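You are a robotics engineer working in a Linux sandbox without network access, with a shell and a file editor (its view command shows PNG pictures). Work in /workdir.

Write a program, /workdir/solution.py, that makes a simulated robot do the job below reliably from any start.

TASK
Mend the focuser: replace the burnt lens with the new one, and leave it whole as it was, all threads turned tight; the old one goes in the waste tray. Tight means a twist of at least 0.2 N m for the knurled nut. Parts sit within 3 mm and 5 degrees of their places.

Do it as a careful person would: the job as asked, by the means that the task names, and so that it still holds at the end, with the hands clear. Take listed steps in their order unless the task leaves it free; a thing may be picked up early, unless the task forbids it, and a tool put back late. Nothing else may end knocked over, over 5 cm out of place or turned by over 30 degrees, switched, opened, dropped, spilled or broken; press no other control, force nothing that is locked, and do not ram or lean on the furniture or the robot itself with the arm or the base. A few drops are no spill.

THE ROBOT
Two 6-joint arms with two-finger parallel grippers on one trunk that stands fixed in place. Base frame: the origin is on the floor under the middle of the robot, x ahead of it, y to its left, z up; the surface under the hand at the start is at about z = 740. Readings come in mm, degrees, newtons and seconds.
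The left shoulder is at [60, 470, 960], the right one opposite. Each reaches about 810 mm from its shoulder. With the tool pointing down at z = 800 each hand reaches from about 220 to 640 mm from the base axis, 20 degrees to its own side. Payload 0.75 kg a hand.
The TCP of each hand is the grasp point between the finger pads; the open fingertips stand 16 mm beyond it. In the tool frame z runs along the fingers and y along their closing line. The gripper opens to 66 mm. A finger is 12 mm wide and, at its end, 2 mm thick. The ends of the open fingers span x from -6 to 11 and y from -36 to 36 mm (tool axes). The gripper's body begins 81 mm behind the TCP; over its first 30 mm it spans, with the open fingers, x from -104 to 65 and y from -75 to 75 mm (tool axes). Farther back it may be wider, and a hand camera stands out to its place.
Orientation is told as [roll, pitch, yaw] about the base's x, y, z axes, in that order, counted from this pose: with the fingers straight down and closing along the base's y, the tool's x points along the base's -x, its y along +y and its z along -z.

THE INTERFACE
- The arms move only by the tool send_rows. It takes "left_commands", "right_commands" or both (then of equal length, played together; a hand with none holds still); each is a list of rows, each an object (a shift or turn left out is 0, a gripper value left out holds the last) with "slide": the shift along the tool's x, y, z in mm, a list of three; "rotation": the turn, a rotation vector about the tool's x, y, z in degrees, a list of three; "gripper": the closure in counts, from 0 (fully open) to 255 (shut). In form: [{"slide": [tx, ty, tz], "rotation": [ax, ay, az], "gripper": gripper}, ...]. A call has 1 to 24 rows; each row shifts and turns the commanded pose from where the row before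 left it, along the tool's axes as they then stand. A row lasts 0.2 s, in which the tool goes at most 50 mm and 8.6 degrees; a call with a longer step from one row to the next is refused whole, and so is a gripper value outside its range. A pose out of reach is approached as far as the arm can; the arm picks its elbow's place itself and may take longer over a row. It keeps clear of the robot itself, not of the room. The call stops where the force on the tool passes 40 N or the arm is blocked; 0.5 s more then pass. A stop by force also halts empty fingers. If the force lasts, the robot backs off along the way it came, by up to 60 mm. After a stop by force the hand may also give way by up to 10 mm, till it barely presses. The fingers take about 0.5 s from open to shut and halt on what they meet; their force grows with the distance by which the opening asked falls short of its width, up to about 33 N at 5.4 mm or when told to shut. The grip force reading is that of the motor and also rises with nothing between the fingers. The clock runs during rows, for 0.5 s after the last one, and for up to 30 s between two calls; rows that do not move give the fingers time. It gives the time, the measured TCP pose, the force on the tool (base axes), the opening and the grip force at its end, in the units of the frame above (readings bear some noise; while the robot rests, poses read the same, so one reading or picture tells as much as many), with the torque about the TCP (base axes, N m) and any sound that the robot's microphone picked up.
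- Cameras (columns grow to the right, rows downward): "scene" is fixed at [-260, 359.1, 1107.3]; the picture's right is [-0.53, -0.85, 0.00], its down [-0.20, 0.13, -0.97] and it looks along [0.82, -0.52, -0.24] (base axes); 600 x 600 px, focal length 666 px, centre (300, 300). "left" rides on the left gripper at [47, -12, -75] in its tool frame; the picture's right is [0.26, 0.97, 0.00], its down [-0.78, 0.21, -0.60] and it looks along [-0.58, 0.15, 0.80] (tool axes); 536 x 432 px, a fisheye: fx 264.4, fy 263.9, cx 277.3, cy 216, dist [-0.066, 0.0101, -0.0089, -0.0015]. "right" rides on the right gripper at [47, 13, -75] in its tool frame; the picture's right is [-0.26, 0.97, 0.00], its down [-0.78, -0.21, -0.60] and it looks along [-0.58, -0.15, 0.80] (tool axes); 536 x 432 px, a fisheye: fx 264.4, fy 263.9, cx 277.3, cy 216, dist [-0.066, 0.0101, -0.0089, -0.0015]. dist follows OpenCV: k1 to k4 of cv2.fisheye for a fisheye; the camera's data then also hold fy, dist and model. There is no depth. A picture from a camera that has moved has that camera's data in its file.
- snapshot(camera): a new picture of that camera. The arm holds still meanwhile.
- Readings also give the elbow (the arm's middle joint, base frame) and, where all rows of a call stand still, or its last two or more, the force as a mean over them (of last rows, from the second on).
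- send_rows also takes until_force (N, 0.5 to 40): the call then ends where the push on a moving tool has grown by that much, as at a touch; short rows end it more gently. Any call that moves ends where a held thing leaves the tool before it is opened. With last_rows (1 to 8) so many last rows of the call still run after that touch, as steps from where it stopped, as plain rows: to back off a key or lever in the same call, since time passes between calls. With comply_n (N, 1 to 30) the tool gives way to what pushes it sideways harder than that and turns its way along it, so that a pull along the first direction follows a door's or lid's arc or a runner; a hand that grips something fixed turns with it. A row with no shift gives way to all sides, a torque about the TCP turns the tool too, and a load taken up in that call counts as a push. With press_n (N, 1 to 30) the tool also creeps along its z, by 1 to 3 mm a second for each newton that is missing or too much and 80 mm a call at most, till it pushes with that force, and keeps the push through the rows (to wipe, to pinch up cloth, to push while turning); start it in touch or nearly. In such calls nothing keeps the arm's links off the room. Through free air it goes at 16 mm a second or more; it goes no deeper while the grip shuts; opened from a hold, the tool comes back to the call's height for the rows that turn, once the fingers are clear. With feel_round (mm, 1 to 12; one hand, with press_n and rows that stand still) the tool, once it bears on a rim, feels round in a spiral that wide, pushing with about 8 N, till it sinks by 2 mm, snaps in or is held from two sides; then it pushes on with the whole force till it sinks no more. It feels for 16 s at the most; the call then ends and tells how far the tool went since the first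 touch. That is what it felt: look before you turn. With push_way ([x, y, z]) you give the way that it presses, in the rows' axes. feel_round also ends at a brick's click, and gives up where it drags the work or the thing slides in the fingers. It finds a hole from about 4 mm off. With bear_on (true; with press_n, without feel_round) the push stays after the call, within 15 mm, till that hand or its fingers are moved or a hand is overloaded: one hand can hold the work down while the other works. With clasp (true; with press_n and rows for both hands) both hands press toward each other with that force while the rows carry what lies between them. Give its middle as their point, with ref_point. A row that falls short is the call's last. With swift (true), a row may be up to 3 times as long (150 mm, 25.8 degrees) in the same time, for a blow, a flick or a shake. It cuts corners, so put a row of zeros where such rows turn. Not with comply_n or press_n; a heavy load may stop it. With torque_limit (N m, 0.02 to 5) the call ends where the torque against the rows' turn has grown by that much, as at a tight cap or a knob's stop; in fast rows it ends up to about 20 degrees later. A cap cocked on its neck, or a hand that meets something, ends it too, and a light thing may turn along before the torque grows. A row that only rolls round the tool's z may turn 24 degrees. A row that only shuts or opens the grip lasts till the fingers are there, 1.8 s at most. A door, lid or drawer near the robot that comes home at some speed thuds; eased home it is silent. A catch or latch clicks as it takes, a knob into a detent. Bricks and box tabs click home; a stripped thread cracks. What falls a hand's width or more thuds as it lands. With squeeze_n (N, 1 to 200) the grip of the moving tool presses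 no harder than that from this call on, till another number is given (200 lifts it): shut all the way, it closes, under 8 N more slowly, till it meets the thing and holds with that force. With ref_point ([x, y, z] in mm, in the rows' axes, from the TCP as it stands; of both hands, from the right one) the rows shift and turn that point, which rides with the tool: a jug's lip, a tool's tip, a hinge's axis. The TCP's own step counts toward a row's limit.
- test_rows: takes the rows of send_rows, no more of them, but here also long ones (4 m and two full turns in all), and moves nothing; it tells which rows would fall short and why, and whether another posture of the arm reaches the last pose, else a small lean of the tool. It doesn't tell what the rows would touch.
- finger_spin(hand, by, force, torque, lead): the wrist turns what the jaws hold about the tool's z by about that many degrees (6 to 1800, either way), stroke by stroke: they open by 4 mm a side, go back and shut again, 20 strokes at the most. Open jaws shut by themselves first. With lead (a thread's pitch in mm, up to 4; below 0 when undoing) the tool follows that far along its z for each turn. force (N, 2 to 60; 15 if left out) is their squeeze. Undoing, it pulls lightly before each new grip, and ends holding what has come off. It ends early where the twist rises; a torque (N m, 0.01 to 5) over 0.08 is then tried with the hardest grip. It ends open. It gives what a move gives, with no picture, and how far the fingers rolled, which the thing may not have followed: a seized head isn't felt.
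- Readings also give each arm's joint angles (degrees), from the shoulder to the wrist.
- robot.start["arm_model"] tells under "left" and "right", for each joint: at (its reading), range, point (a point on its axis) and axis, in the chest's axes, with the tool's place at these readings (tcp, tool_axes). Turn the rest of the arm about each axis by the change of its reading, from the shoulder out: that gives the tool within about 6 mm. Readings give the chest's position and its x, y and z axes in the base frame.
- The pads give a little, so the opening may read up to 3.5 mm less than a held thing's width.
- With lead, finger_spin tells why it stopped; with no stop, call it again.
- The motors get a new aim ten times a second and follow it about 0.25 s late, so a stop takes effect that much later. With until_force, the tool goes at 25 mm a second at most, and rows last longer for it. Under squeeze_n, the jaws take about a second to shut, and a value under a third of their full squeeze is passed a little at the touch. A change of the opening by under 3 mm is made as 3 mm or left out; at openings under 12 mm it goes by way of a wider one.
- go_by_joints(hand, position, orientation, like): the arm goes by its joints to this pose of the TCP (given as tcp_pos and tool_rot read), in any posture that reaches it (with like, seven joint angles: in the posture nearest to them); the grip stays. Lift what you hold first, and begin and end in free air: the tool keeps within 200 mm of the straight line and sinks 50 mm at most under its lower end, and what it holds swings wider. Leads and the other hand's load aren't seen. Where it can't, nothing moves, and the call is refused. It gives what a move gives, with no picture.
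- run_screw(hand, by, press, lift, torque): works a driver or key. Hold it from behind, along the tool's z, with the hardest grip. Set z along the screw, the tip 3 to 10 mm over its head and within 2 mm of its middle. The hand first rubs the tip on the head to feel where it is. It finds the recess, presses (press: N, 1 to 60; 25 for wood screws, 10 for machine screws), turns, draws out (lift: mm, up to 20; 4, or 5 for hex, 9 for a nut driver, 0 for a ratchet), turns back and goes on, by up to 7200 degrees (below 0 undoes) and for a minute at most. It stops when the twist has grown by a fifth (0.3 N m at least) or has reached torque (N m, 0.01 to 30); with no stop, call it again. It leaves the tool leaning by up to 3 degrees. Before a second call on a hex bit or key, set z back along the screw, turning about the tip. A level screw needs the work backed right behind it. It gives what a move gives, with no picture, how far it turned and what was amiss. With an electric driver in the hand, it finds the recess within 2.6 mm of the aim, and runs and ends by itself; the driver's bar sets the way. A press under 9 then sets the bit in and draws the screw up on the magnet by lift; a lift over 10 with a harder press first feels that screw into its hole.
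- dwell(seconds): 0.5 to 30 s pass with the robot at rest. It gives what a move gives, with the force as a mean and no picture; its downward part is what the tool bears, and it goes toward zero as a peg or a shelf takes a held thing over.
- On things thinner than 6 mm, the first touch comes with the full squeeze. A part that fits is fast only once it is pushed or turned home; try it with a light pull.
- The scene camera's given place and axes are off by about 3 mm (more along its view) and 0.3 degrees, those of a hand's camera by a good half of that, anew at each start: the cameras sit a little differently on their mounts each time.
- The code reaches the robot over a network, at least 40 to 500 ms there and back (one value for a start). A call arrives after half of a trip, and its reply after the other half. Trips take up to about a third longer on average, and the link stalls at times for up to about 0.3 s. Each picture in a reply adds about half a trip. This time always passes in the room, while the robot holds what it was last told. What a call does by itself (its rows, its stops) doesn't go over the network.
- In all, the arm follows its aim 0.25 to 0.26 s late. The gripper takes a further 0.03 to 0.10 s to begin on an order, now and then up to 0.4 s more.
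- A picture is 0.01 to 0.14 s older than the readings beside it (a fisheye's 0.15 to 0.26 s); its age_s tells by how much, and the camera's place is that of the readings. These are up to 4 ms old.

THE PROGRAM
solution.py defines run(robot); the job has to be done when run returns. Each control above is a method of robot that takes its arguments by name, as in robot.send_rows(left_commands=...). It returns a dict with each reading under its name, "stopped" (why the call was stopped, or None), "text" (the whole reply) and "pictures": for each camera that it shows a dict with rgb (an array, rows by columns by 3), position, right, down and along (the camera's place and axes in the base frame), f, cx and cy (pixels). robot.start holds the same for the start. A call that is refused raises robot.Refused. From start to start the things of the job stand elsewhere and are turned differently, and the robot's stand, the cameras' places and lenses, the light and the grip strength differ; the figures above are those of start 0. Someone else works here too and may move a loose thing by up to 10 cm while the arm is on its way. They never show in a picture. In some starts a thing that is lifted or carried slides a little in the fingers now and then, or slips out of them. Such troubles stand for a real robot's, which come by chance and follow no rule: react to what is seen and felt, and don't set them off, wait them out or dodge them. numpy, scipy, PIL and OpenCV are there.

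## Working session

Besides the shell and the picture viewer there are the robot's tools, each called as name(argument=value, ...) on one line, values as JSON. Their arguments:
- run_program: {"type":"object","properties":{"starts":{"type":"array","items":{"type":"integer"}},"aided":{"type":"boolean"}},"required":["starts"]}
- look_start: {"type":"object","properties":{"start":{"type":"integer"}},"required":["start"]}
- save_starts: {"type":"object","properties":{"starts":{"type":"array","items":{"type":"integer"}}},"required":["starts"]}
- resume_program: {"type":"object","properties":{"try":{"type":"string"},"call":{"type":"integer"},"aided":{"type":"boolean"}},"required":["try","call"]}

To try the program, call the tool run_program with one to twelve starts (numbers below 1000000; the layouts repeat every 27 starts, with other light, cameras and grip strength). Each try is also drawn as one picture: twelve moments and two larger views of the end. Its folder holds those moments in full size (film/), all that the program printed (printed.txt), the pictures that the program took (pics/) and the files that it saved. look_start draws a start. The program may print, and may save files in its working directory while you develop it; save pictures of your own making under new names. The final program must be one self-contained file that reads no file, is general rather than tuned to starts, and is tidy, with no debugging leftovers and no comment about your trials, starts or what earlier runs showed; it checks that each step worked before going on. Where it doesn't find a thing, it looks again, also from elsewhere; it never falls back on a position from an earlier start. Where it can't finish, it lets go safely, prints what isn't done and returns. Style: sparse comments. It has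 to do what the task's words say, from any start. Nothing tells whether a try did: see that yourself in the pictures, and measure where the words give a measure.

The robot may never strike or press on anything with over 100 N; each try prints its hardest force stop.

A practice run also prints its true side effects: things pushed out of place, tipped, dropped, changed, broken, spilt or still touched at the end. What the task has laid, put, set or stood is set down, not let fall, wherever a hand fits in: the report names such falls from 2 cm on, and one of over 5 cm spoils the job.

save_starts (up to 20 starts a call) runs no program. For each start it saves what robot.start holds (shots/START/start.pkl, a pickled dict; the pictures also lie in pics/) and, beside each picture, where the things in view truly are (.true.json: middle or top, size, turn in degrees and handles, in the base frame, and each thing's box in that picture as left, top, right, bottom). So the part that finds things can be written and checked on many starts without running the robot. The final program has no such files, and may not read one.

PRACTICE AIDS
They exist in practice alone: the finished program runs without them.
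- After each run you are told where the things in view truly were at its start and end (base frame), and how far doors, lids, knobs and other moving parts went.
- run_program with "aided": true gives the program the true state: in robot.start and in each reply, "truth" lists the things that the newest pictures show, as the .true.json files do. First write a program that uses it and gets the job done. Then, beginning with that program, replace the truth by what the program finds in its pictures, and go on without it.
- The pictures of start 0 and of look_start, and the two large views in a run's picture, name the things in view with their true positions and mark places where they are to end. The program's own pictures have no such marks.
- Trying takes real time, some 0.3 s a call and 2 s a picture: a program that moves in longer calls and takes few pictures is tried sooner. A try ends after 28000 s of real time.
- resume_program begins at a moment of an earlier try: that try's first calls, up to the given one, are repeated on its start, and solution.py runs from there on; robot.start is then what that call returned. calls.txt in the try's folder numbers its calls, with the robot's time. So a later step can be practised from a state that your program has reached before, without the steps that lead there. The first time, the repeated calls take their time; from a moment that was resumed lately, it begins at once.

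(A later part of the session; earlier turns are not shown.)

```bash
cd /workdir; sed -n 400,532p dev/job.py
```

```text
        def way(spot):
            for W in (spot,spot@pose(R=rz(180))):
                poses=landing(name,inv(g.T),W); hull=np.vstack([app(G,hull_points(h.side,66)) for G in poses])
                if all(s.fits(h,G,60,(name,),7,3,45) is not None for G in poses[::7]) and s.free[cell(hull[hull[:,2]<TOP+130])].mean()>.97:
                    if abs(grip_angle(inv(g.T)))<145 or 'nut' in name or s.fits(h,pinch(W[:3,3]+[0,0,6],yaw_of(W),42),66,(name,),7,3) is not None: return W
        spot=s.spot(name,lambda W:way(W) is not None)
        if spot is None: raise Trouble('there is no room to turn the %s over'%title(name))
        spot=way(spot)
        if not s.pick(h,name,[g]): return
        poses=landing(name,h.held,spot); s.travel(h,raised(poses[0],40)); h.move(raised(poses[0],10),step=8); h.lower(raised(poses[0],-10))
        note('landed',h.error(poses[0])[0],h.force,round(grip_angle(h.held)),truth_of(name))  #dbg
        for G in poses[1:]:
            h.move(raised(G,-3),step=5,free=False)
            note('  swivel',h.error(G)[0],h.force,h.width,truth_of(name))  #dbg
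        s.loose[name]=spot; h.relax(); h.grip(h.width+12); h.move(raised(h.pose,50),step=12); s.hunt(h,name)
    def tray_places(s,like):
        ways=sorted(product((0,-12,12,-24,24),(0,-20,20,-38,38)),key=lambda w:abs(w[0])+.6*abs(w[1]))
        lie=pose([0,0,4]) if like[2,2]>0 else pose([0,0,20])@FLIP
        return [s.tray@pose([x,0,0],rz(side+turn))@lie for x,turn in ways for side in (0,180)]
    def tray_plan(s,W,offered=by_flats(LEANS)):
        """A hand and the grasps with which it can carry the burnt lens from W into the tray."""
        for h in (s.right,s.left):
            if max(s.reach(h,s.tray[:3,3]),s.reach(h,W[:3,3]))>740: continue
            at_start=s.usable(h,'burnt',W,offered)
            for T in s.tray_places(W) if at_start else ():
                grasps=s.usable(h,'burnt',T,at_start)
                if grasps: return h,grasps
    def in_tray(s,h):
        I=Sight(s.see_tray(h)).at(app(s.tray,patch(85,50,3)+[0,0,16])[:,None])[:,0]
        share=((I[:,0]<100)&(I[:,1]<25)&(I[:,3]>.9)).mean()
        note('in tray',round(share,2))  #dbg
        return share>.11
    def into_tray(s,h):
        for _ in range(4):
            g=inv(h.held); T=next((T for T in s.tray_places(h.pose@h.held) if s.fits(h,T@g,h.width+12,('burnt',),1.5,0,50) is not None),None)
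            if T is None: break
            s.travel(h,s.within(h,raised(T@g,70),600)); v=h.look(); s.in_hand(h,v)
            W,score=locate(v,tray_model(),s.tray,[6,6,4,.01,.01,.05],hidden=[(part_model('burnt'),h.pose@h.held)],name='tray')
            if score>.45 and gap(W,s.tray)<10 and s.put(h,T): return
            s.see_tray(h)
        raise Trouble('the burnt lens could not be put in the waste tray')
    def discard(s):
        def planned():
            W=s.loose['burnt']
            return s.tray_plan(W) or s.tray_plan(W,[g for g in any_grasp('burnt',W) if not 35<g.width<40])
        for _ in range(6):
            if 'burnt' not in s.loose: return
            W=s.loose['burnt']
            if np.all(np.abs(app(inv(s.tray),W[:3,3])[:2])<[85,50]) and middle(W)[2]<TOP+20 and slope(W)<10:
                h=min((s.right,s.left),key=lambda h:s.reach(h,s.tray[:3,3]))
                if s.in_tray(h): del s.loose['burnt']; return
                s.hunt(h,'burnt')
            plan=planned()
            if plan is None: s.bring('burnt',s.tray_plan); continue
            h=plan[0]
            if not h.aligned: s.align(h)
            s.see_tray(h); plan=planned()
            if plan and plan[0] is h and s.pick(h,'burnt',plan[1]): s.into_tray(h)
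        raise Trouble('the burnt lens could not be put in the waste tray')

    def workable(s,W,spare=0):
        """The right hand reaches both nuts, and the patch of table that both hands reach is left free."""
        return s.reach(s.right,app(W,[[46,0,0],[-46,0,0]])).max()<566-spare and gap(W,pose([310,0,0]))>148+spare
    def holds_for(s,h,*goals):
        """The best grip on the top plate for sliding the stand through the goals, and how awkward it is."""
        cost=lambda lean,tip:abs(lean)+2.5*abs(tip)
        for lean,tip in sorted(product(LEANS,(0,8,-8,16,-16)),key=lambda o:cost(*o)):
            grips=[pinch([4*np.sign(lean)*c,0,SEAT['white']-9+abs(lean)/8],90-90*c,lean,tip) for c in (1,-1)]
            grips=[g for g in grips if all(h.posture(raised(W@g,z),3) is not None for W in (s.stand,*goals) for z in (52,0))]
            if grips: return cost(lean,tip),min(grips,key=lambda g:abs(h.posture(s.stand@g)[5]))
    def hold_stand(s,h,g):
        if not h.aligned: s.align(h)
        for _ in range(3):
            h.grip(66); s.visit_stand(h,pose([0,0,56])@g)
            h.move(raised(s.stand@g,27),step=12,still=2); s.see_stand(h.look()); h.settle(raised(s.stand@g,25),2,4,1.5,2)
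            if h.lower(s.stand@g,4) and h.error(s.stand@g)[0][2]<-7: continue
            h.settle(s.stand@g,1.5,2.5,1,3)
            if abs(h.grip(0)-48)<4.5: return
        raise Trouble('the stand could not be gripped')
    def release_stand(s,h,W):
        h.relax(); h.relax(); s.stand=W; h.grip(66); h.move(raised(h.pose,27),step=10,still=0); h.move(s.within(h,raised(h.pose,30),605),step=10,still=2)
    def slide_stand(s,goal,near=8):
        for attempt in range(5):
            if gap(goal,s.stand)<near+3*attempt and abs(wrap(yaw_of(goal)-yaw_of(s.stand)))<6+2*attempt: return
            options=[(found[0]+12*(h is s.left),i,h,found[1]) for i,h in enumerate((s.right,s.left)) for found in [s.holds_for(h,goal)] if found]
            if not options: raise Trouble('the stand is out of reach')
            _,_,h,g=min(options); s.hold_stand(h,g)
            held=inv(h.pose)@s.stand; h.haul(goal@inv(on_table(s.stand))@h.pose)
            note('hauled',h.side,h.force,h.width)  #dbg
            s.release_stand(h,h.pose@held if tilt(s.stand)>1.5 else on_table(h.pose@held))
            s.visit_stand(h,pose([0,0,54])@g)
            note('stand at',s.stand[:3,3],yaw_of(s.stand),'goal',goal[:2,3],yaw_of(goal))  #dbg
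        raise Trouble('the stand does not slide to where it should')
    def way_is_clear(s,goal,towed=None):
        blocks=s.blocks('stand',towed)[:-1]; body=patch(85,60); F=on_table(s.stand); turn=wrap(yaw_of(goal)-yaw_of(F))
        if towed: body=np.vstack([body,app(inv(F)@on_table(s.loose[towed]),ring(OUT,0))])
        path=[app(pose(F[:3,3]+u*(goal[:3,3]-F[:3,3]),rz(yaw_of(F)+u*turn)),body+[0,0,5]) for u in (0,.25,.5,.75,1)]
        room=[clearance(P,blocks) for P in path]
        return s.free[cell(np.vstack(path))].mean()>.98 and min(room)>min(room[0]-1,12) and room[-1]>12
    def working_place(s):
        moves=sorted(product(range(-160,101,10),range(-220,61,10),(0,12,-12)),key=lambda m:np.hypot(m[0],m[1])+1.5*abs(m[2]))
        goals=(pose([x,y,0])@on_table(s.stand)@pose(R=rz(turn)) for x,y,turn in moves)
        return next((W for W in goals if s.workable(W,18) and s.way_is_clear(W)),None)
    def draw_stand_near(s):
        if s.workable(s.stand): return
        goal=s.working_place()
        if goal is None: s.bring('lens',lambda W:gap(W,s.stand)>260); goal=s.working_place()
        if goal is None: raise Trouble('there is no room to draw the stand within reach')
        s.slide_stand(goal,14); s.calibrate()
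    def ways_off(s,resting):
        """Slides that take the base off the lens, with their costs. A foot that crosses the lens would drag it."""
        F=on_table(s.stand); L=on_table(s.loose['lens'])
        for d in (F[:3,:3]@rz(turn)[:,0] for turn in range(0,360,10)):
            far=next(far for far in range(10,400,5) if leeway(pose(d*far)@F,L)>24)
            rubs=sum(clearance(app(F,FEET)+d*u,part_blocks('lens',L))<12 for u in range(0,far,5))
            yield far+resting*rubs*(5+10*abs(d@F[:3,0])),d*far
    def plan_off(s,resting):
        """Where the slide off the lens begins, the slide, the stand's pose at its start, and the grip for it."""
        F=on_table(s.stand); h=s.right
        berth=h.shoulder+(s.home[:3,3]-h.shoulder)*min(1,465/s.reach(h,s.home[:3,3]))
        def cost(way):
            move,(length,shift)=way; astray=gap(pose([*move,0]+shift)@F,pose(berth))
            return length+(.15+resting)*np.hypot(*move)+.4*astray+3*max(0,astray-120)
        for move,(_,shift) in sorted(product(product(range(-120,121,30),repeat=2),s.ways_off(resting)),key=cost):
            start=pose([*move,0])@F; d=unit(shift)
            if not all(s.way_is_clear(W,'lens') for W in (start,pose(shift)@start)[not any(move):]): continue
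            tipped=tipped_up(start,d,24*resting); found=s.holds_for(h,start,pose(shift+20*d)@tipped)
            if found: return start,shift,tipped,found[1]
        raise Trouble('there is no room to draw the stand off the new lens')
    def pinned(s): return clearance(app(on_table(s.stand),FEET),part_blocks('lens',on_table(s.loose['lens'])))<8
    def draw_off(s):
        """Slides the stand off the lens: tipped up if it rests on it, else after a wedged lens has had time to ease."""
        h=s.right; resting=tilt(s.stand)>3.8; start,shift,tipped,g=s.plan_off(resting); F=on_table(s.stand)
```

```bash
cd /workdir; cat dev/hand.py; cat tmp/exp.py; cat solution.py | head -30
```

```text
from models import *
from dbg import *  #dbg
TOP=740.
TIP=15.85
JOLT=2.5
DOWN=np.diag([-1.,1,-1])
JOINTS=[0,1,3,4,5,6]
# How far each joint trails its aim when it turns down or up its range, in degrees.
TRAIL=np.array([[-.12,-1.8,-.3,-.15,-.3,-.25],[.18,.4,.55,.15,.1,.25]])
def from_rpy(rpy): return Rotation.from_euler('xyz',rpy,degrees=True).as_matrix()@DOWN
def tool_yaw(T): return heading(T[:,1])-90
def wrap(a,period=360): return (a+period/2)%period-period/2
def angle(R): return np.degrees(np.linalg.norm(logm(R)))
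def tool_at(p,yaw): return pose(p,rz(yaw)@DOWN)
def raised(T,z): return pose([0,0,z])@T
def tilt(W): return np.degrees(np.arccos(np.clip(W[2,2],-1,1)))
def slope(W): return 90-abs(90-tilt(W))
def level(T,step=180): return pose(T[:3,3],expm(rz(heading(T[:3,2]))[:,1]*-np.radians(wrap(tilt(T),step)))@T[:3,:3])
def settled(W): return level(W) if slope(W)<5 else W
def jaw(w): return dict(gripper=float(np.clip(255*(1-w/66),0,255)))
def title(name): return 'knurled nut' if 'nut' in name else dict(burnt='burnt lens',lens='new lens',red='cover glass',white='nozzle plate')[name]
class Trouble(Exception): pass
class Dropped(Trouble): pass
class Hopeless(Trouble): pass

class Hand:
    def __init__(s,robot,side):
        s.robot,s.side=robot,side
        m=robot.start['arm_model'][side]; chest=np.array(robot.start['chest position'])
        s.at=np.array(m['at'])[JOINTS]; s.pts=np.array(m['point'])[JOINTS]+[0,0,chest[2]]; s.axes=unit(np.array(m['axis'])[JOINTS])
        s.home=pose(np.array(m['tcp'])+[0,0,chest[2]],ortho(np.array(m['tool_axes']).T))
        s.limits=np.array(m['range'],float)[JOINTS].T+[[4,4,18,4,4,4],[-4,-1.5,-10,-4,-4,-4]]
        s.shoulder=s.pts[1]; s.spin=np.sign(s.axes[5]@s.home[:3,2])
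        s.dp,s.dR=np.zeros(3),np.eye(3); s.trail=TRAIL.copy(); s.mount=mount(side)
        s.read(robot.start); s.command=s.raw; s.lag=np.zeros(6); s.holds=s.held=None; s.aligned=False
    def fk(s,q,jac=False):
        T=np.eye(4);P,A=[],[]
        for pt,ax,R in zip(s.pts,s.axes,expm(s.axes*np.radians(q-s.at)[:,None])):
            P.append(app(T,pt));A.append(T[:3,:3]@ax);T=T@pose(pt-R@pt,R)
        T=T@s.home
        if not jac: return T
        return T,np.radians(np.vstack([np.cross(A,T[:3,3]-np.array(P)).T,np.array(A).T]))
    def ik(s,T,q):
        q=np.array(q,float)
        for _ in range(40):
            F,J=s.fk(q,True)
            dq=np.linalg.lstsq(J,np.r_[T[:3,3]-F[:3,3],logm(T[:3,:3]@F[:3,:3].T)],rcond=None)[0]
            q+=dq*min(1,15/max(np.abs(dq).max(),1e-9))
            if np.abs(dq).max()<1e-3: return q
    def posture(s,T,spare=0):
        """The joint angles for a pose, or None where it is out of reach."""
        T=s.untrue(T); wrist=app(T,[0,0,-200])-s.shoulder
        if np.linalg.norm(wrist)>610: return None
        q=np.array([0,35,60,0,85,0.]); q[0]=wrap(heading(wrist)-heading(s.fk(q)[:3,3]-s.shoulder))*np.sign(s.axes[0,2])
        D=s.fk(q)[:3,:3].T@T[:3,:3]; q[5]=s.spin*np.degrees(np.arctan2(D[1,0]-D[0,1],D[0,0]+D[1,1]))
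        q=s.ik(T,q); m=spare*np.array([1,.3,1,1,1,1])
        if q is not None and (q>s.limits[0]+m).all() and (q<s.limits[1]-m).all() and q[4]>20: return q
    def read(s,d):
        s.raw=pose(d[s.side+'_tcp_pos'],from_rpy(d[s.side+'_tool_rot']))
        q=np.array(d[s.side+'_joint angles'])[JOINTS]; fine=s.ik(s.raw,q)
        s.q=fine if fine is not None and np.abs(fine-q).max()<3 else q
        s.width=d[s.side+'_width']; s.force=np.array(d[s.side+'_wrist_force']); s.torque=np.array(d[s.side+'_wrist_torque'])
        LAST['read']=d  #dbg
        return d
    def true(s,T): return pose(T[:3,3]+s.dp,s.dR@T[:3,:3])
    def untrue(s,T): return pose(T[:3,3]-s.dp,s.dR.T@T[:3,:3])
    @property
    def pose(s): return s.true(s.raw)
    def send(s,rows,**kw):
        d=s.read(s.robot.send_rows(**{s.side+'_commands':rows},**kw))
        log_rows(s,d,rows,kw)  #dbg
        for row in rows: s.command=s.command@pose(row.get('slide',[0,0,0]),expm(np.radians(row.get('rotation',[0,0,0]))))
        if d['stopped']: s.command=s.raw
        aim=s.ik(s.command,s.q)
        if aim is not None: s.lag=aim-s.q
        if s.holds and s.width<8: raise Dropped('the %s slipped out of the fingers'%title(s.holds))
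        return d
    def play(s,aims,still=1,**kw):
        """Sends joint aims as rows."""
        prev=s.command; rows=[]
        for a in aims:
            T=s.fk(a); D=inv(prev)@T; prev=T
            k=int(max(1,np.ceil(np.linalg.norm(D[:3,3])/45),np.ceil(angle(D[:3,:3])/8)))
            rv=logm(D[:3,:3])/k
            for i in range(k): rows.append(dict(slide=(expm(rv*i).T@D[:3,3]/k).tolist(),rotation=np.degrees(rv).tolist()))
        rows+=[{}]*still
        for i in range(0,len(rows),24):
            d=s.send(rows[i:i+24],**kw)
            if d['stopped']: break
        return d
    def learn(s,way):
        """Notes how far the joints trailed in a free move; way is -1, 0 or 1 for each."""
        lo,hi=s.trail; off=np.where(way>0,s.lag-hi,np.where(way<0,s.lag-lo,0))*.6
        off=np.clip(off,s.lag-hi,s.lag-lo); new=s.trail+off
        other=int(off[1]<0 if way[1]==0 else way[1]<0)
        new[other,1]=s.trail[other,1]
        new[other,1]=new[1-other,1]+(2*other-1)*np.clip(new[1,1]-new[0,1],1.2,2.8)
        s.trail=new
    def ease(s,lag,dq,soft=.15):
        lo,hi=s.trail
        return np.clip(lag+dq*(hi-lo)/soft,lo,hi)
    def path(s,T,step=25,turn=0):
        A=s.raw; B=s.untrue(T); rv=logm(rz(-turn)@B[:3,:3]@A[:3,:3].T)
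        n=int(max(1,np.ceil(np.linalg.norm(B[:3,3]-A[:3,3])/step),np.ceil(max(np.degrees(np.linalg.norm(rv)),abs(turn))/7)))
        qs=[s.q]
        for u in np.arange(1,n+1)/n:
            q=s.ik(pose(A[:3,3]+(B[:3,3]-A[:3,3])*u,rz(turn*u)@expm(rv*u)@A[:3,:3]),qs[-1])
            if q is None or (q<np.minimum(s.limits[0],qs[-1])).any() or (q>np.maximum(s.limits[1],qs[-1])).any(): return None
            qs.append(q)
        return qs
    def swing(s,T):
        """A path by the joints that hardly sinks below its ends, for where the straight one is out of reach."""
        q=s.posture(T)
        if q is None: return None
        qs=list(np.linspace(s.q,q,int(np.abs(q-s.q).max()/4)+2)); z=[s.fk(q)[2,3] for q in qs]
        return qs if min(z)>min(z[0],z[-1])-20 else None
    def move(s,T,step=25,free=True,**kw):
        t=wrap(yaw_of(T[:3,:3]@s.pose[:3,:3].T))
        qs=s.path(T,step,t) or s.path(T,step,t-360*np.sign(t))
        if qs is None and min(T[2,3],s.pose[2,3])>TOP+150: qs=s.swing(T)
        if qs is None: raise Trouble('a place is out of reach')
        lag=s.lag; aims=[]
        for a,b in zip(qs,qs[1:]):
            lag=s.ease(lag,b-a); aims.append(b+lag)
        d=s.play(aims,**kw); last=qs[-1]-qs[max(0,len(qs)-3)]
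        if free and not d['stopped']: s.learn(np.sign(last)*(np.abs(last)>.4))
        return d
    def error(s,T):
        return T[:3,3]-s.pose[:3,3],np.degrees(logm(T[:3,:3]@s.pose[:3,:3].T))
    def settle(s,T,side=.5,up=2,turn=.6,tries=6):
        """Creeps up to a pose, sparing the heavy joints a reversal where it can."""
        for i in range(tries+1):
            dp,dr=s.error(T)
            if np.hypot(*dp[:2])<side and abs(dp[2])<up and np.abs(dr).max()<turn: return True
            if i==tries: return False
            W=np.r_[1/side,1/side,1/up,np.full(3,np.degrees(1)/turn)]
            e=np.r_[dp,s.dR.T@np.radians(dr)]*W; J=s.fk(s.q,True)[1]*W[:,None]
            cost=np.array([2,2,2,1,1,1.])
            dq=np.linalg.solve(J.T@J+np.diag(cost**2),J.T@e)
            for j in (1,2):
                if dq[j]*(s.lag-s.trail.mean(0))[j]<0 and abs(dq[j])<.15: cost[j]=100
            dq=np.linalg.solve(J.T@J+np.diag(cost**2),J.T@e)
            if s.play([s.q+dq+s.lag+(s.ease(s.lag,dq,.1)-s.lag)*.8])['stopped']: return False
            s.learn(np.zeros(6))
    def lower(s,T,step=3.,short=2.5,steer=.5):
        """Feels down the vertical through T. Tells whether it met something above T."""
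        def joints(z,q):
            q=s.ik(s.untrue(raised(T,z)),q)
            if q is None: raise Trouble('a place is out of reach')
            return q
        z=s.pose[2,3]-T[2,3]; q=joints(z,s.q); lag=s.lag; trim=np.zeros(6); idle=2.
        while z>.01:
            z=max(z-step,0); goal=joints(z,q); lag=s.ease(lag,goal-q,.1); q=goal; before=s.pose[2,3]
            d=s.play([q+lag+trim]); dp,dr=s.error(raised(T,z)); J=s.fk(q,True)[1]
            note('    lower',round(z,1),dp,dr,s.force)  #dbg
            if d['stopped'] or -dp[2]>short+np.clip(idle+2.5-s.force[2],0,2)*3: return True
            if before-s.pose[2,3]>.7*step: idle=min(s.force[2],idle+1)
            if dp[2]>0: z-=dp[2]; trim+=np.linalg.solve(J,[0,0,dp[2],0,0,0]); q=joints(z,q)
            trim+=steer*np.linalg.solve(J,np.r_[dp[:2],0,np.radians(dr)])
        return False
    def haul(s,T,step=8.,lead=50.,near=4.,lift=5.):
        """Drags what the hand holds over the table to T, bearing some of its weight. Tells whether it got there."""
        carrot=s.pose; q=s.q; lag=np.clip(s.lag,*s.trail); lag[1]=s.trail[0,1]; stops=0; way=unit((T-s.pose)[:3,3]*[1,1,0])
        for i in range(90):
            left=(T[:3,3]-s.pose[:3,3])*[1,1,0]; far=np.linalg.norm(left)
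            if far<near or left@way<1: return True
            if np.linalg.norm(carrot[:2,3]-s.pose[:2,3])>lead or s.width<42: break
            share=min(1,(step if np.linalg.norm(s.force)<26 else 3)/far); rise=np.clip((s.force[2]+lift)*.15,-1,2.5) if i else 0
            carrot=pose(carrot[:3,3]+left*share+[0,0,rise],expm(logm(T[:3,:3]@carrot[:3,:3].T)*share)@carrot[:3,:3])
            goal=s.ik(s.untrue(carrot),q)
            if goal is None or (goal<s.limits[0]-2).any() or (goal>s.limits[1]+2).any(): break
            eased=s.ease(lag,goal-q); eased[1]=lag[1]; lag=eased; q=goal
            stopped=s.play([q+lag],still=0)['stopped']
            note('    haul',s.pose[:3,3],s.force,s.width)  #dbg
            if stopped:
                stops+=1; carrot=raised(s.pose,2); q=s.q
                if stops>2: break
        return False
    def bide(s,seconds):
        """Holds still until the time is up or what the hand grips gives a jolt."""
        for _ in range(seconds//30):
            before=s.pose; s.read(s.robot.dwell(seconds=30))
            d=LAST['d']=LAST['read']; note('dwelt',rel(),s.pose[:3,3]-before[:3,3],np.degrees(logm(s.pose[:3,:3]@before[:3,:3].T)),s.force,s.width,[e for e in extra(d) if 'heard' in e])  #dbg
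            if np.linalg.norm(s.pose[:3,3]-before[:3,3])>JOLT: return
    def give_way(s):
        """Follows the push on the tool until little is left of it."""
        for _ in range(8):
            if np.linalg.norm(s.force)<7: return
            s.move(pose(np.clip(s.force*.25,-3,3))@s.pose,free=False)
    def relax(s):
        """Takes the push off without lifting."""
        mid,half=s.trail.mean(0),(s.trail[1]-s.trail[0])/4
        s.play([s.q+np.clip(s.lag,mid-half,mid+half)],still=0)
    def rock(s,sway):
        """Bears down lightly and sways from side to side, to ease a part over a ledge."""
        s.relax(); down=np.linalg.solve(s.fk(s.q,True)[1],[0,0,-1,0,0,0])
        s.play([s.q+s.ease(s.lag,down*2,.1)+down*1.5],still=0)
        steps=np.diff([(0,0,0),(1,0,0),(-1,0,0),(0,0,0),(0,1,0),(0,-1,0),(0,0,0),(0,0,1),(0,0,-1),(.7,.7,0),(-.7,-.7,0),(0,0,0)],axis=0)*sway/2
        s.send([dict(slide=[x,y,0],rotation=[0,0,turn/2.5]) for x,y,turn in steps.tolist() for _ in (0,1)]+[{}])
    def roll_angle(s): return s.q[5]*s.spin
    def roll(s,to,first=(),last=(),rate=23.5,**kw):
        deg=to-s.roll_angle(); n=int(max(1,np.ceil(abs(deg)/rate)))
        return s.send(list(first)+[dict(rotation=[0,0,deg/n])]*n+list(last),**kw)
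    def grip(s,width,**kw):
        if width: s.holds=None
        s.send([jaw(width)],**kw); return s.width
    def look(s,tag=''):
        pic=s.robot.snapshot(camera=s.side)['pictures'][s.side]; v=View(pic)
        v.hand,v.raw=s,s.raw; v.T=s.pose@s.mount; v.blind=[(fingers(s.width),inv(s.mount))]
        log_look(s,v,pic,tag)  #dbg
        return v
import os,time,traceback,job,hand
from job import *
START=int(os.getcwd().rsplit('start',1)[1]) if 'runs' in os.getcwd() else -1
def tr(name): return ' '.join('%d,%d,%d y%d t%d'%(*c,y,t) for c,y,t in truth_of(name))
def clock(): return round(LAST['d']['clock'])
class Cap(BaseException): pass
def run_with(robot,j):
    job.Job=lambda r:j; job.run(robot)
def reclaim(j,name,label):
    h=j.right; j.loose[name]=on_table(h.pose@h.held); h.grip(h.width+14); h.send([{}]*3); h.move(j.within(h,raised(h.pose,max(5,TOP+200-h.pose[2,3])))); t=clock()
    h.look(); h.send([{}]); print(label,'fell',tr(name),end=' -> ')
    for k in range(3):
        try: j.let_go(); j.reclaim(h,name); break
        except Trouble as e: print('TROUBLE',e,end='; '); note('TROUBLE',e)
    else: raise Cap
    if name not in j.loose: print('seated',tr(name)); j.take_off(name); return
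    h.send([{}]); print('now',tr(name),'thinks',I(middle(j.loose[name])),round(tilt(j.loose[name])),clock()-t,'s',flush=True)
def spill(j,name,lean,high=4):
    h=j.right; nut='nut' in name
    grasps=[g for g in round_knurl() if abs(grip_angle(inv(g.T))-48)<1] if nut else by_flats((42,))
    if not j.pick(h,name,grasps): j.bring(name,lambda W:j.choose(h,W,grasps,(name,)) is not None); assert j.pick(h,name,grasps)
    for W in j.spots(name):
        for side in (0,180):
            G=pose(R=W[:3,:3]@rz(side)@DOWN@ry(lean)); P=G@h.held; G=pose(W[:3,3]-np.r_[middle(P)[:2],lowest(name,P)-high])@G
            if j.fits(h,G,60,(name,),7,3,45) is not None:
                j.travel(h,raised(G,40),TOP+130); h.move(G,step=8); return reclaim(j,name,'spill %d'%lean)
def over(j,name,x,y,z=135,turn=0):
    h=j.right; j.fetch(name,by_knurl() if 'nut' in name else by_flats())
    for side in (0,180):
        G=j.stand@pose([x,y,z],rz(turn+side))@inv(h.held)
        if 'nut' in name: G=tool_at(G[:3,3],j.ahead(h,G))
        if h.posture(G,5) is not None: j.travel(h,G); return reclaim(j,name,'over %d,%d,%d'%(x,y,turn))
    j.let_go()
def drops(robot,name,cases,limit=520):
    j=Job(robot); j.survey(); j.prepare(); j.kept=[]
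    if name!='lens': j.undo_nut(1)
    if name in ('white','red','burnt'):
        j.undo_nut(-1)
        for kind in ('white','red','burnt'):
            j.take_off(kind)
            if kind==name: break
    for c in cases:
        if clock()>limit: break
        note('CASE',c)
        try: (spill if len(c)<3 else over)(j,name,*c)
        except Trouble as e: print('case',c,'not staged:',e); j.let_go()
def shaky(robot,p=.06,most=5):
    rng=np.random.default_rng(START); send=Hand.send; count=[0]
    def slip(s,rows,**kw):
        if s.holds and count[0]<most and s.pose[2,3]>TOP+60 and len(rows)>3 and rng.random()<p:
            count[0]+=1; k=rng.integers(1,len(rows)); rows=[dict(r) for r in rows[:k]]+[dict(r) for r in (rows[k:]+[{}]*4)[:4]]
            rows[k].update(jaw(s.width+8)); name=s.holds; s.holds=None; send(s,rows[:24]); s.holds=name; print('let slip',name,'at',I(app(inv(J.stand),s.pose[:3,3])),clock()); rows=[jaw(0)]
        return send(s,rows,**kw)
    Hand.send=slip; J=Job(robot); rec=J.reclaim
    def told(h,name):
        h.look(); h.send([{}]); print('  fell',tr(name)); rec(h,name); print('  reclaimed',clock())
    J.reclaim=told; run_with(robot,J)
def dispatch(robot,plan):
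    t0=time.time()
    try: plan[START](robot)
    except Cap: print('CAP')
    except Trouble as e: print('TROUBLE',e)
    except Exception: print(traceback.format_exc()[-700:])
    finally: dump(); print('wall',time.strftime('%H:%M',time.gmtime(t0)),round(time.time()-t0))
import sys;sys.path[:0]=['/workdir/dev','/workdir/tmp']
from exp import *
D=lambda name,cases,limit=900:(lambda r:drops(r,name,cases,limit))
plan={n:job.run for n in (5,21,25,0)}
plan.update({20:D('lens',[(20,-40,150,90),(95,20,150),(0,-20,150,20),(0,70,150),(70,)]),
 22:D('nut 1',[(0,25,150),(0,61,150),(8,3,150),(60,5,150)]),
 10:D('nut 1',[(42,),(70,20),(86,0,150),(0,-26,150)]),
 12:D('nut 1',[(70,10),(0,-62,150),(-6,-3,150),(20,22,150)])})
plan.update({n:(lambda r:shaky(r,.1,3)) for n in (26,13,8,19)})
def run(robot): dispatch(robot,plan)
```

```bash
cd /workdir; sed -n 222,240p dev/job.py; cat tmp/t2.py; cat tmp/t.py | head -60; tail -30 runs/052_start25/notes.txt | cut -c1-220; cat runs/052_start25/printed.txt | tail -30
```

```text
        I=np.array([Sight(v,others).at(P) for v in views]); seen=I[...,3]>.9
        dark,golden=(I[...,0]<105)&(np.abs(I[...,1])<30),(I[...,2]>60)&(I[...,1]<.8*I[...,2])
        votes=(np.where(dark|golden,1.,-1.)*seen).sum(0)/np.maximum(seen.sum(0),1); found=[]
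        near=(np.abs(g)<190)&(np.abs(g)[:,None]<165)
        for turn in range(0,180,3):
            body=cv2.fillPoly(np.zeros((79,79),np.uint8),[np.round((OUT@rz(turn)[:2,:2].T/2+39)*16).astype(np.int32)],1,shift=4)
            margin=cv2.dilate(body,np.ones((15,15)))-cv2.dilate(body,np.ones((7,7)))
            score=(cv2.filter2D(votes,-1,body*1.)-2*cv2.filter2D(np.maximum(votes,0),-1,margin*1.))*near
            i,j=np.unravel_index(score.argmax(),score.shape); found.append((score[i,j],F@pose([g[j],g[i],0],rz(turn))))
        score,W=max(found,key=lambda f:f[0])
        edges=max(locate(v,plate_model('lens'),W,[6,6,4,.1,.1,.1],8,others,name='trace')[1] for v in views)
        note('trace',round(score),round(edges,2),(inv(F)@W)[:2,3],round(wrap(yaw_of(W)-yaw_of(F),180)),'tilt',round(tilt(s.stand),1),rel())  #dbg
        return W if score>110 and edges>.5 else None
    def calibrate(s):
        """Views of the stand from several sides tell how the right hand truly lies against its readings."""
        h=s.right; S=s.stand_solids(); seen=[]; h.grip(66)
        def model(x):
            pivot=pose([0,0,TIP]); M=pivot@pose(R=expm([x[3],x[4],0]))@inv(pivot)@h.mount
            return [pose(raw[:3,3]+[0,0,x[5]],expm(x[:3])@raw[:3,:3])@M@T for raw,T in seen],M,pose(x[6:9],expm([x[9],x[10],0])@rz(x[11]))
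exec(open('t.py').read().split("j,L,V=job_at('050_start23'")[0])
def state(r,n,ncal=11):
    j,L,V=job_at(r,n); j.free[:]=False
    for v in V.values(): v.hand=j.right
    m=[l[4] for l in L if l[0]=='look' and l[4]['n']==n][0]; h=j.right; h.dp,h.dR,h.mount=m['dp'],m['dR'],m['mount']
    for l in L:
        if l[0]=='look' and l[1]=='right' and l[4]['n']<ncal: V[l[4]['n']].raw=l[4]['raw']
    j.chart([V[l[4]['n']] for l in L if l[0]=='look' and l[1]=='right' and l[4]['n']<ncal]); j.mark(j.stand,110,85); j.mark(j.tray,105,70); j.mark(last(L,'lens',ncal+1),75,40)
    return j,L,V
if __name__=='__main__':
  j,L,V=state('051_start20',27); h=j.right; name='lens'
  j.loose={'lens':pose([473,-118,756],rz(112))@FLIP}; here=j.loose['lens']
  g=j.choose(h,here,any_grasp(name,here),(name,),room=2,spare=0); print(grip_angle(inv(g.T)),g.width)
  from collections import Counter; C=Counter(); t=time.time()
  for spot in j.spots(name):
    for W in (spot,spot@pose(R=rz(180))):
        poses=landing(name,inv(g.T),W); hull=np.vstack([app(G,hull_points(h.side,66)) for G in poses])
        C[tuple(h.posture(G,3) is not None for G in poses[::7]),tuple(j.fits(h,G,60,(name,),7,3,45) is not None for G in poses[::7]),j.free[cell(hull[hull[:,2]<TOP+130])].mean()>.97]+=1
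  print(C,time.time()-t)
  cv2.imwrite('a.png',cv2.resize(j.free[::-1,::-1].astype(np.uint8)*255,None,fx=3,fy=3,interpolation=0))
import sys,time;sys.path[:0]=['/workdir/dev']
from job import *
import seek,job
seek.note=lambda *a,**k:0
class R: start=pickle.load(open('/workdir/shots/0/start.pkl','rb'))
def load(r):
    L=pickle.load(open('/workdir/runs/%s/log.pkl'%r,'rb')); out={}
    for l in L:
        if l[0]=='look':
            v=View(l[3]); m=l[4]; v.T=pose(m['raw'][:3,3]+m['dp'],m['dR']@m['raw'][:3,:3])@m['mount']; v.blind=[(fingers(m['width']),inv(m['mount']))]; v.n=m['n']; out[v.n]=v
    return L,out
def last(L,name,n): return [l[3] for l in L if l[0]=='fit' and l[2]==name and l[1]<n and l[4]>.6][-1]
def test(j,name,vs,truth=''):
    t=time.time(); mids=j.strays(name,vs); print(name,'truth',truth,'strays',[I(m) for m in mids],round(time.time()-t,1))
    for mid in mids[:2]:
        t1=time.time(); useful=vs; found=j.guesses(name,mid,useful)
        print('   ',' | '.join('%.2f %d,%d,%d t%d y%d'%(f,*middle(W),tilt(W),yaw_of(W)) for f,W in found),round(time.time()-t1,1))
def job_at(r,n):
    L,V=load(r); j=Job(R()); j.free[(CELLS[...,0]>200)&(CELLS[...,0]<660)&(CELLS[...,1]>-545)]=True
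    j.stand=on_table(last(L,'stand',n)); j.tray=on_table(last(L,'tray',n)); return j,L,V
j,L,V=job_at('050_start23',31); j.loose={'lens':pose([391,-249,740])}; test(j,'lens',[V[31],V[32],V[33]],'396,-247,757 y106 t25')
j.loose={'lens':pose([343,-220,740])}; n=[l[1] for l in L if l[0]=='fit' and l[2]=='hunt']; print(sorted(set(n))[:12]); n0=min(n); test(j,'lens',[V[n0],V[n0+1],V[n0+2]],'343,-220 t180')
j,L,V=job_at('050_start26',30); j.loose={'lens':last(L,'lens',30),'nut -1':pose([350,-280,740])}; del j.nuts[-1]; test(j,'nut -1',[V[40],V[41],V[42]],'343,-286,747')
j,L,V=job_at('050_start4',33); j.loose={'lens':last(L,'lens',30),'nut -1':pose([508,-302,740]),'nut 1':pose([520,-190,740])}; j.nuts={}; test(j,'nut 1',[V[33],V[34],V[35]],'520,-170,760')
j,L,V=job_at('033_start107',103); j.stack=['blue','green','lens','red','white']; j.stand=pose([346,-163,740],rz(162)); j.tray=pose([497,175,740],rz(39)); j.loose['burnt']=pose([404,84,740])
test(j,'burnt',[V[103],V[106],V[107]],'t180'); test(j,'burnt',[V[104],V[106],V[107]])
j,L,V=job_at('049_start1',79); j.stack=['blue','green','lens','red','white']; j.nuts={}; j.loose={'nut -1':pose([490,-200,740]),'nut 1':pose([555,-255,740])}
test(j,'nut -1',[V[74],V[78],V[79]])
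j.stack=['blue','green']; j.loose={'white':pose([315,-196,740],rz(40)),'red':pose([587,-406,740])}
def seeing(p,lo,hi):
    return [v for n,v in V.items() if lo<=n<=hi and Sight(v).at(np.array([[p]],float))[0,0,3]>.9 and np.linalg.norm(v.T[:3,3]-p)<380]
for name,p,lo,hi in (('white',[315,-196,750],50,73),('red',[587,-406,750],53,66)):
    vs=seeing(p,lo,hi); test(j,name,[vs[0],vs[len(vs)//2],vs[-1]],p)
462/60     lower 15.8 [-0.01 -0.11 -0.7 ] [ 0.17 -0.04  0.25] [-4.8 -1.1  1.1]
463/60     lower 12.8 [-0.11 -0.01 -0.6 ] [ 0.17 -0.04  0.15] [-4.1 -2.   2.5]
464/60     lower 9.8 [-3.81 -2.21 -3.6 ] [-0.31  1.15 -0.29] [1.  0.3 4.6]
464/60 put red [-3.81 -2.21 -1.43] [1.  0.3 4.6]
470/61 spot burnt [300. -15.] 32 seen 1.0 taken 0.0
474/62     see stand 0.9 [ 404.38 -137.76  739.6 ] 120.4 tilt [ 0.09 -0.  ] moved [ 0.63 -0.45 -0.13]
476/63     see stand 0.87 [ 403.49 -137.34  739.8 ] 120.9 tilt [ 0.13 -0.1 ] moved [-0.89  0.43  0.19]
484/63   lift [-0.2  0.4 13.6] [ 0.3  0.  -4.6]
485/63   lift [-0.2  0.  28.5] [-0.4 -0.5 -5.1]
486/63   lift [-0.3 -0.4 42.1] [-0.2  0.2 -3.5]
487/63   lift [ 0.1  0.4 57. ] [-0.1  0.  -5.9]
488/63   lift [-0.3  0.3 71. ] [-1.2 -0.3 -4.3]
492/64     see held 0.93 [300.33 -14.83 784.22] 32.4 tilt [-0.1  -0.03] moved [ 0.3  -0.69 -0.19]
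494/64     lower 19.7 [0.41 1.33 2.1 ] [ 0.22 -0.12  0.17] [0.2 0.1 1. ]
495/64     lower 14.6 [1.01 1.93 0.6 ] [ 0.41 -0.24  0.15] [-1.5 -2.3  0.8]
496/64     lower 11.0 [ 0.21  0.03 -1.2 ] [-0.11  0.02  0.18] [-1.6 -0.3  1.5]
497/64     lower 8.0 [-0.39 -0.27 -3.4 ] [-0.11  0.02  0.18] [-1.6 -3.3  3.8]
497/64 put burnt [-0.39 -0.27  0.57] [-1.6 -3.3  3.8]
504/65     see stand 0.89 [ 404.23 -137.76  739.44] 120.4 tilt [0.12 0.1 ] moved [ 0.74 -0.42 -0.36]
506/66     see stand 0.92 [ 404.1  -137.34  739.84] 120.6 tilt [0.16 0.08] moved [-0.12  0.42  0.41]
508/66 TROUBLE a place is out of reach
513/67     see stand 0.88 [ 404.3  -138.07  739.74] 120.3 tilt [0.16 0.12] moved [ 0.2  -0.74 -0.11]
515/68     see stand 0.91 [ 404.05 -137.4   739.71] 120.7 tilt [0.11 0.05] moved [-0.25  0.67 -0.03]
517/68 TROUBLE a place is out of reach
522/69     see stand 0.88 [ 404.4  -137.93  739.77] 120.4 tilt [0.15 0.09] moved [ 0.35 -0.53  0.07]
524/70     see stand 0.88 [ 404.06 -137.58  739.81] 120.6 tilt [0.19 0.01] moved [-0.34  0.36  0.04]
526/70 TROUBLE a place is out of reach
531/71     see stand 0.89 [ 404.47 -137.83  739.31] 120.4 tilt [0.09 0.12] moved [ 0.41 -0.25 -0.5 ]
533/72     see stand 0.91 [ 404.15 -137.56  739.71] 120.5 tilt [0.09 0.1 ] moved [-0.32  0.27  0.4 ]
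535/72 TROUBLE a place is out of reach
0 [-80 -44] -15 1.4 [S 393,-130 y-62 t2 L 75,38 z5 y-5 t6] 124.9
1 [-92 -41] -15 1.1 [S 413,-113 y-61 t2 L 92,41 z5 y-6 t6] 325.2
2 [-96 -40] -15 0.6 [S 387,-141 y-60 t2 L 94,39 z5 y-8 t6] 397.8
3 [-101  -64] -15 1.4 [S 399,-129 y-59 t0 L 103,64 z9 y64 t16] 594.4
4 [-146  -76] 33 1.5 [S 401,-135 y-60 t0 L 144,76 z0 y76 t0] 699.8
Setback: a place is out of reach
Setback: a place is out of reach
Setback: a place is out of reach
Setback: a place is out of reach
Not done: the burnt lens is not in the waste tray; the new lens is not on the posts; the cover glass is not on the posts; the nozzle plate is not on the posts; the nuts are not both tight
wall 01:59 4669
```

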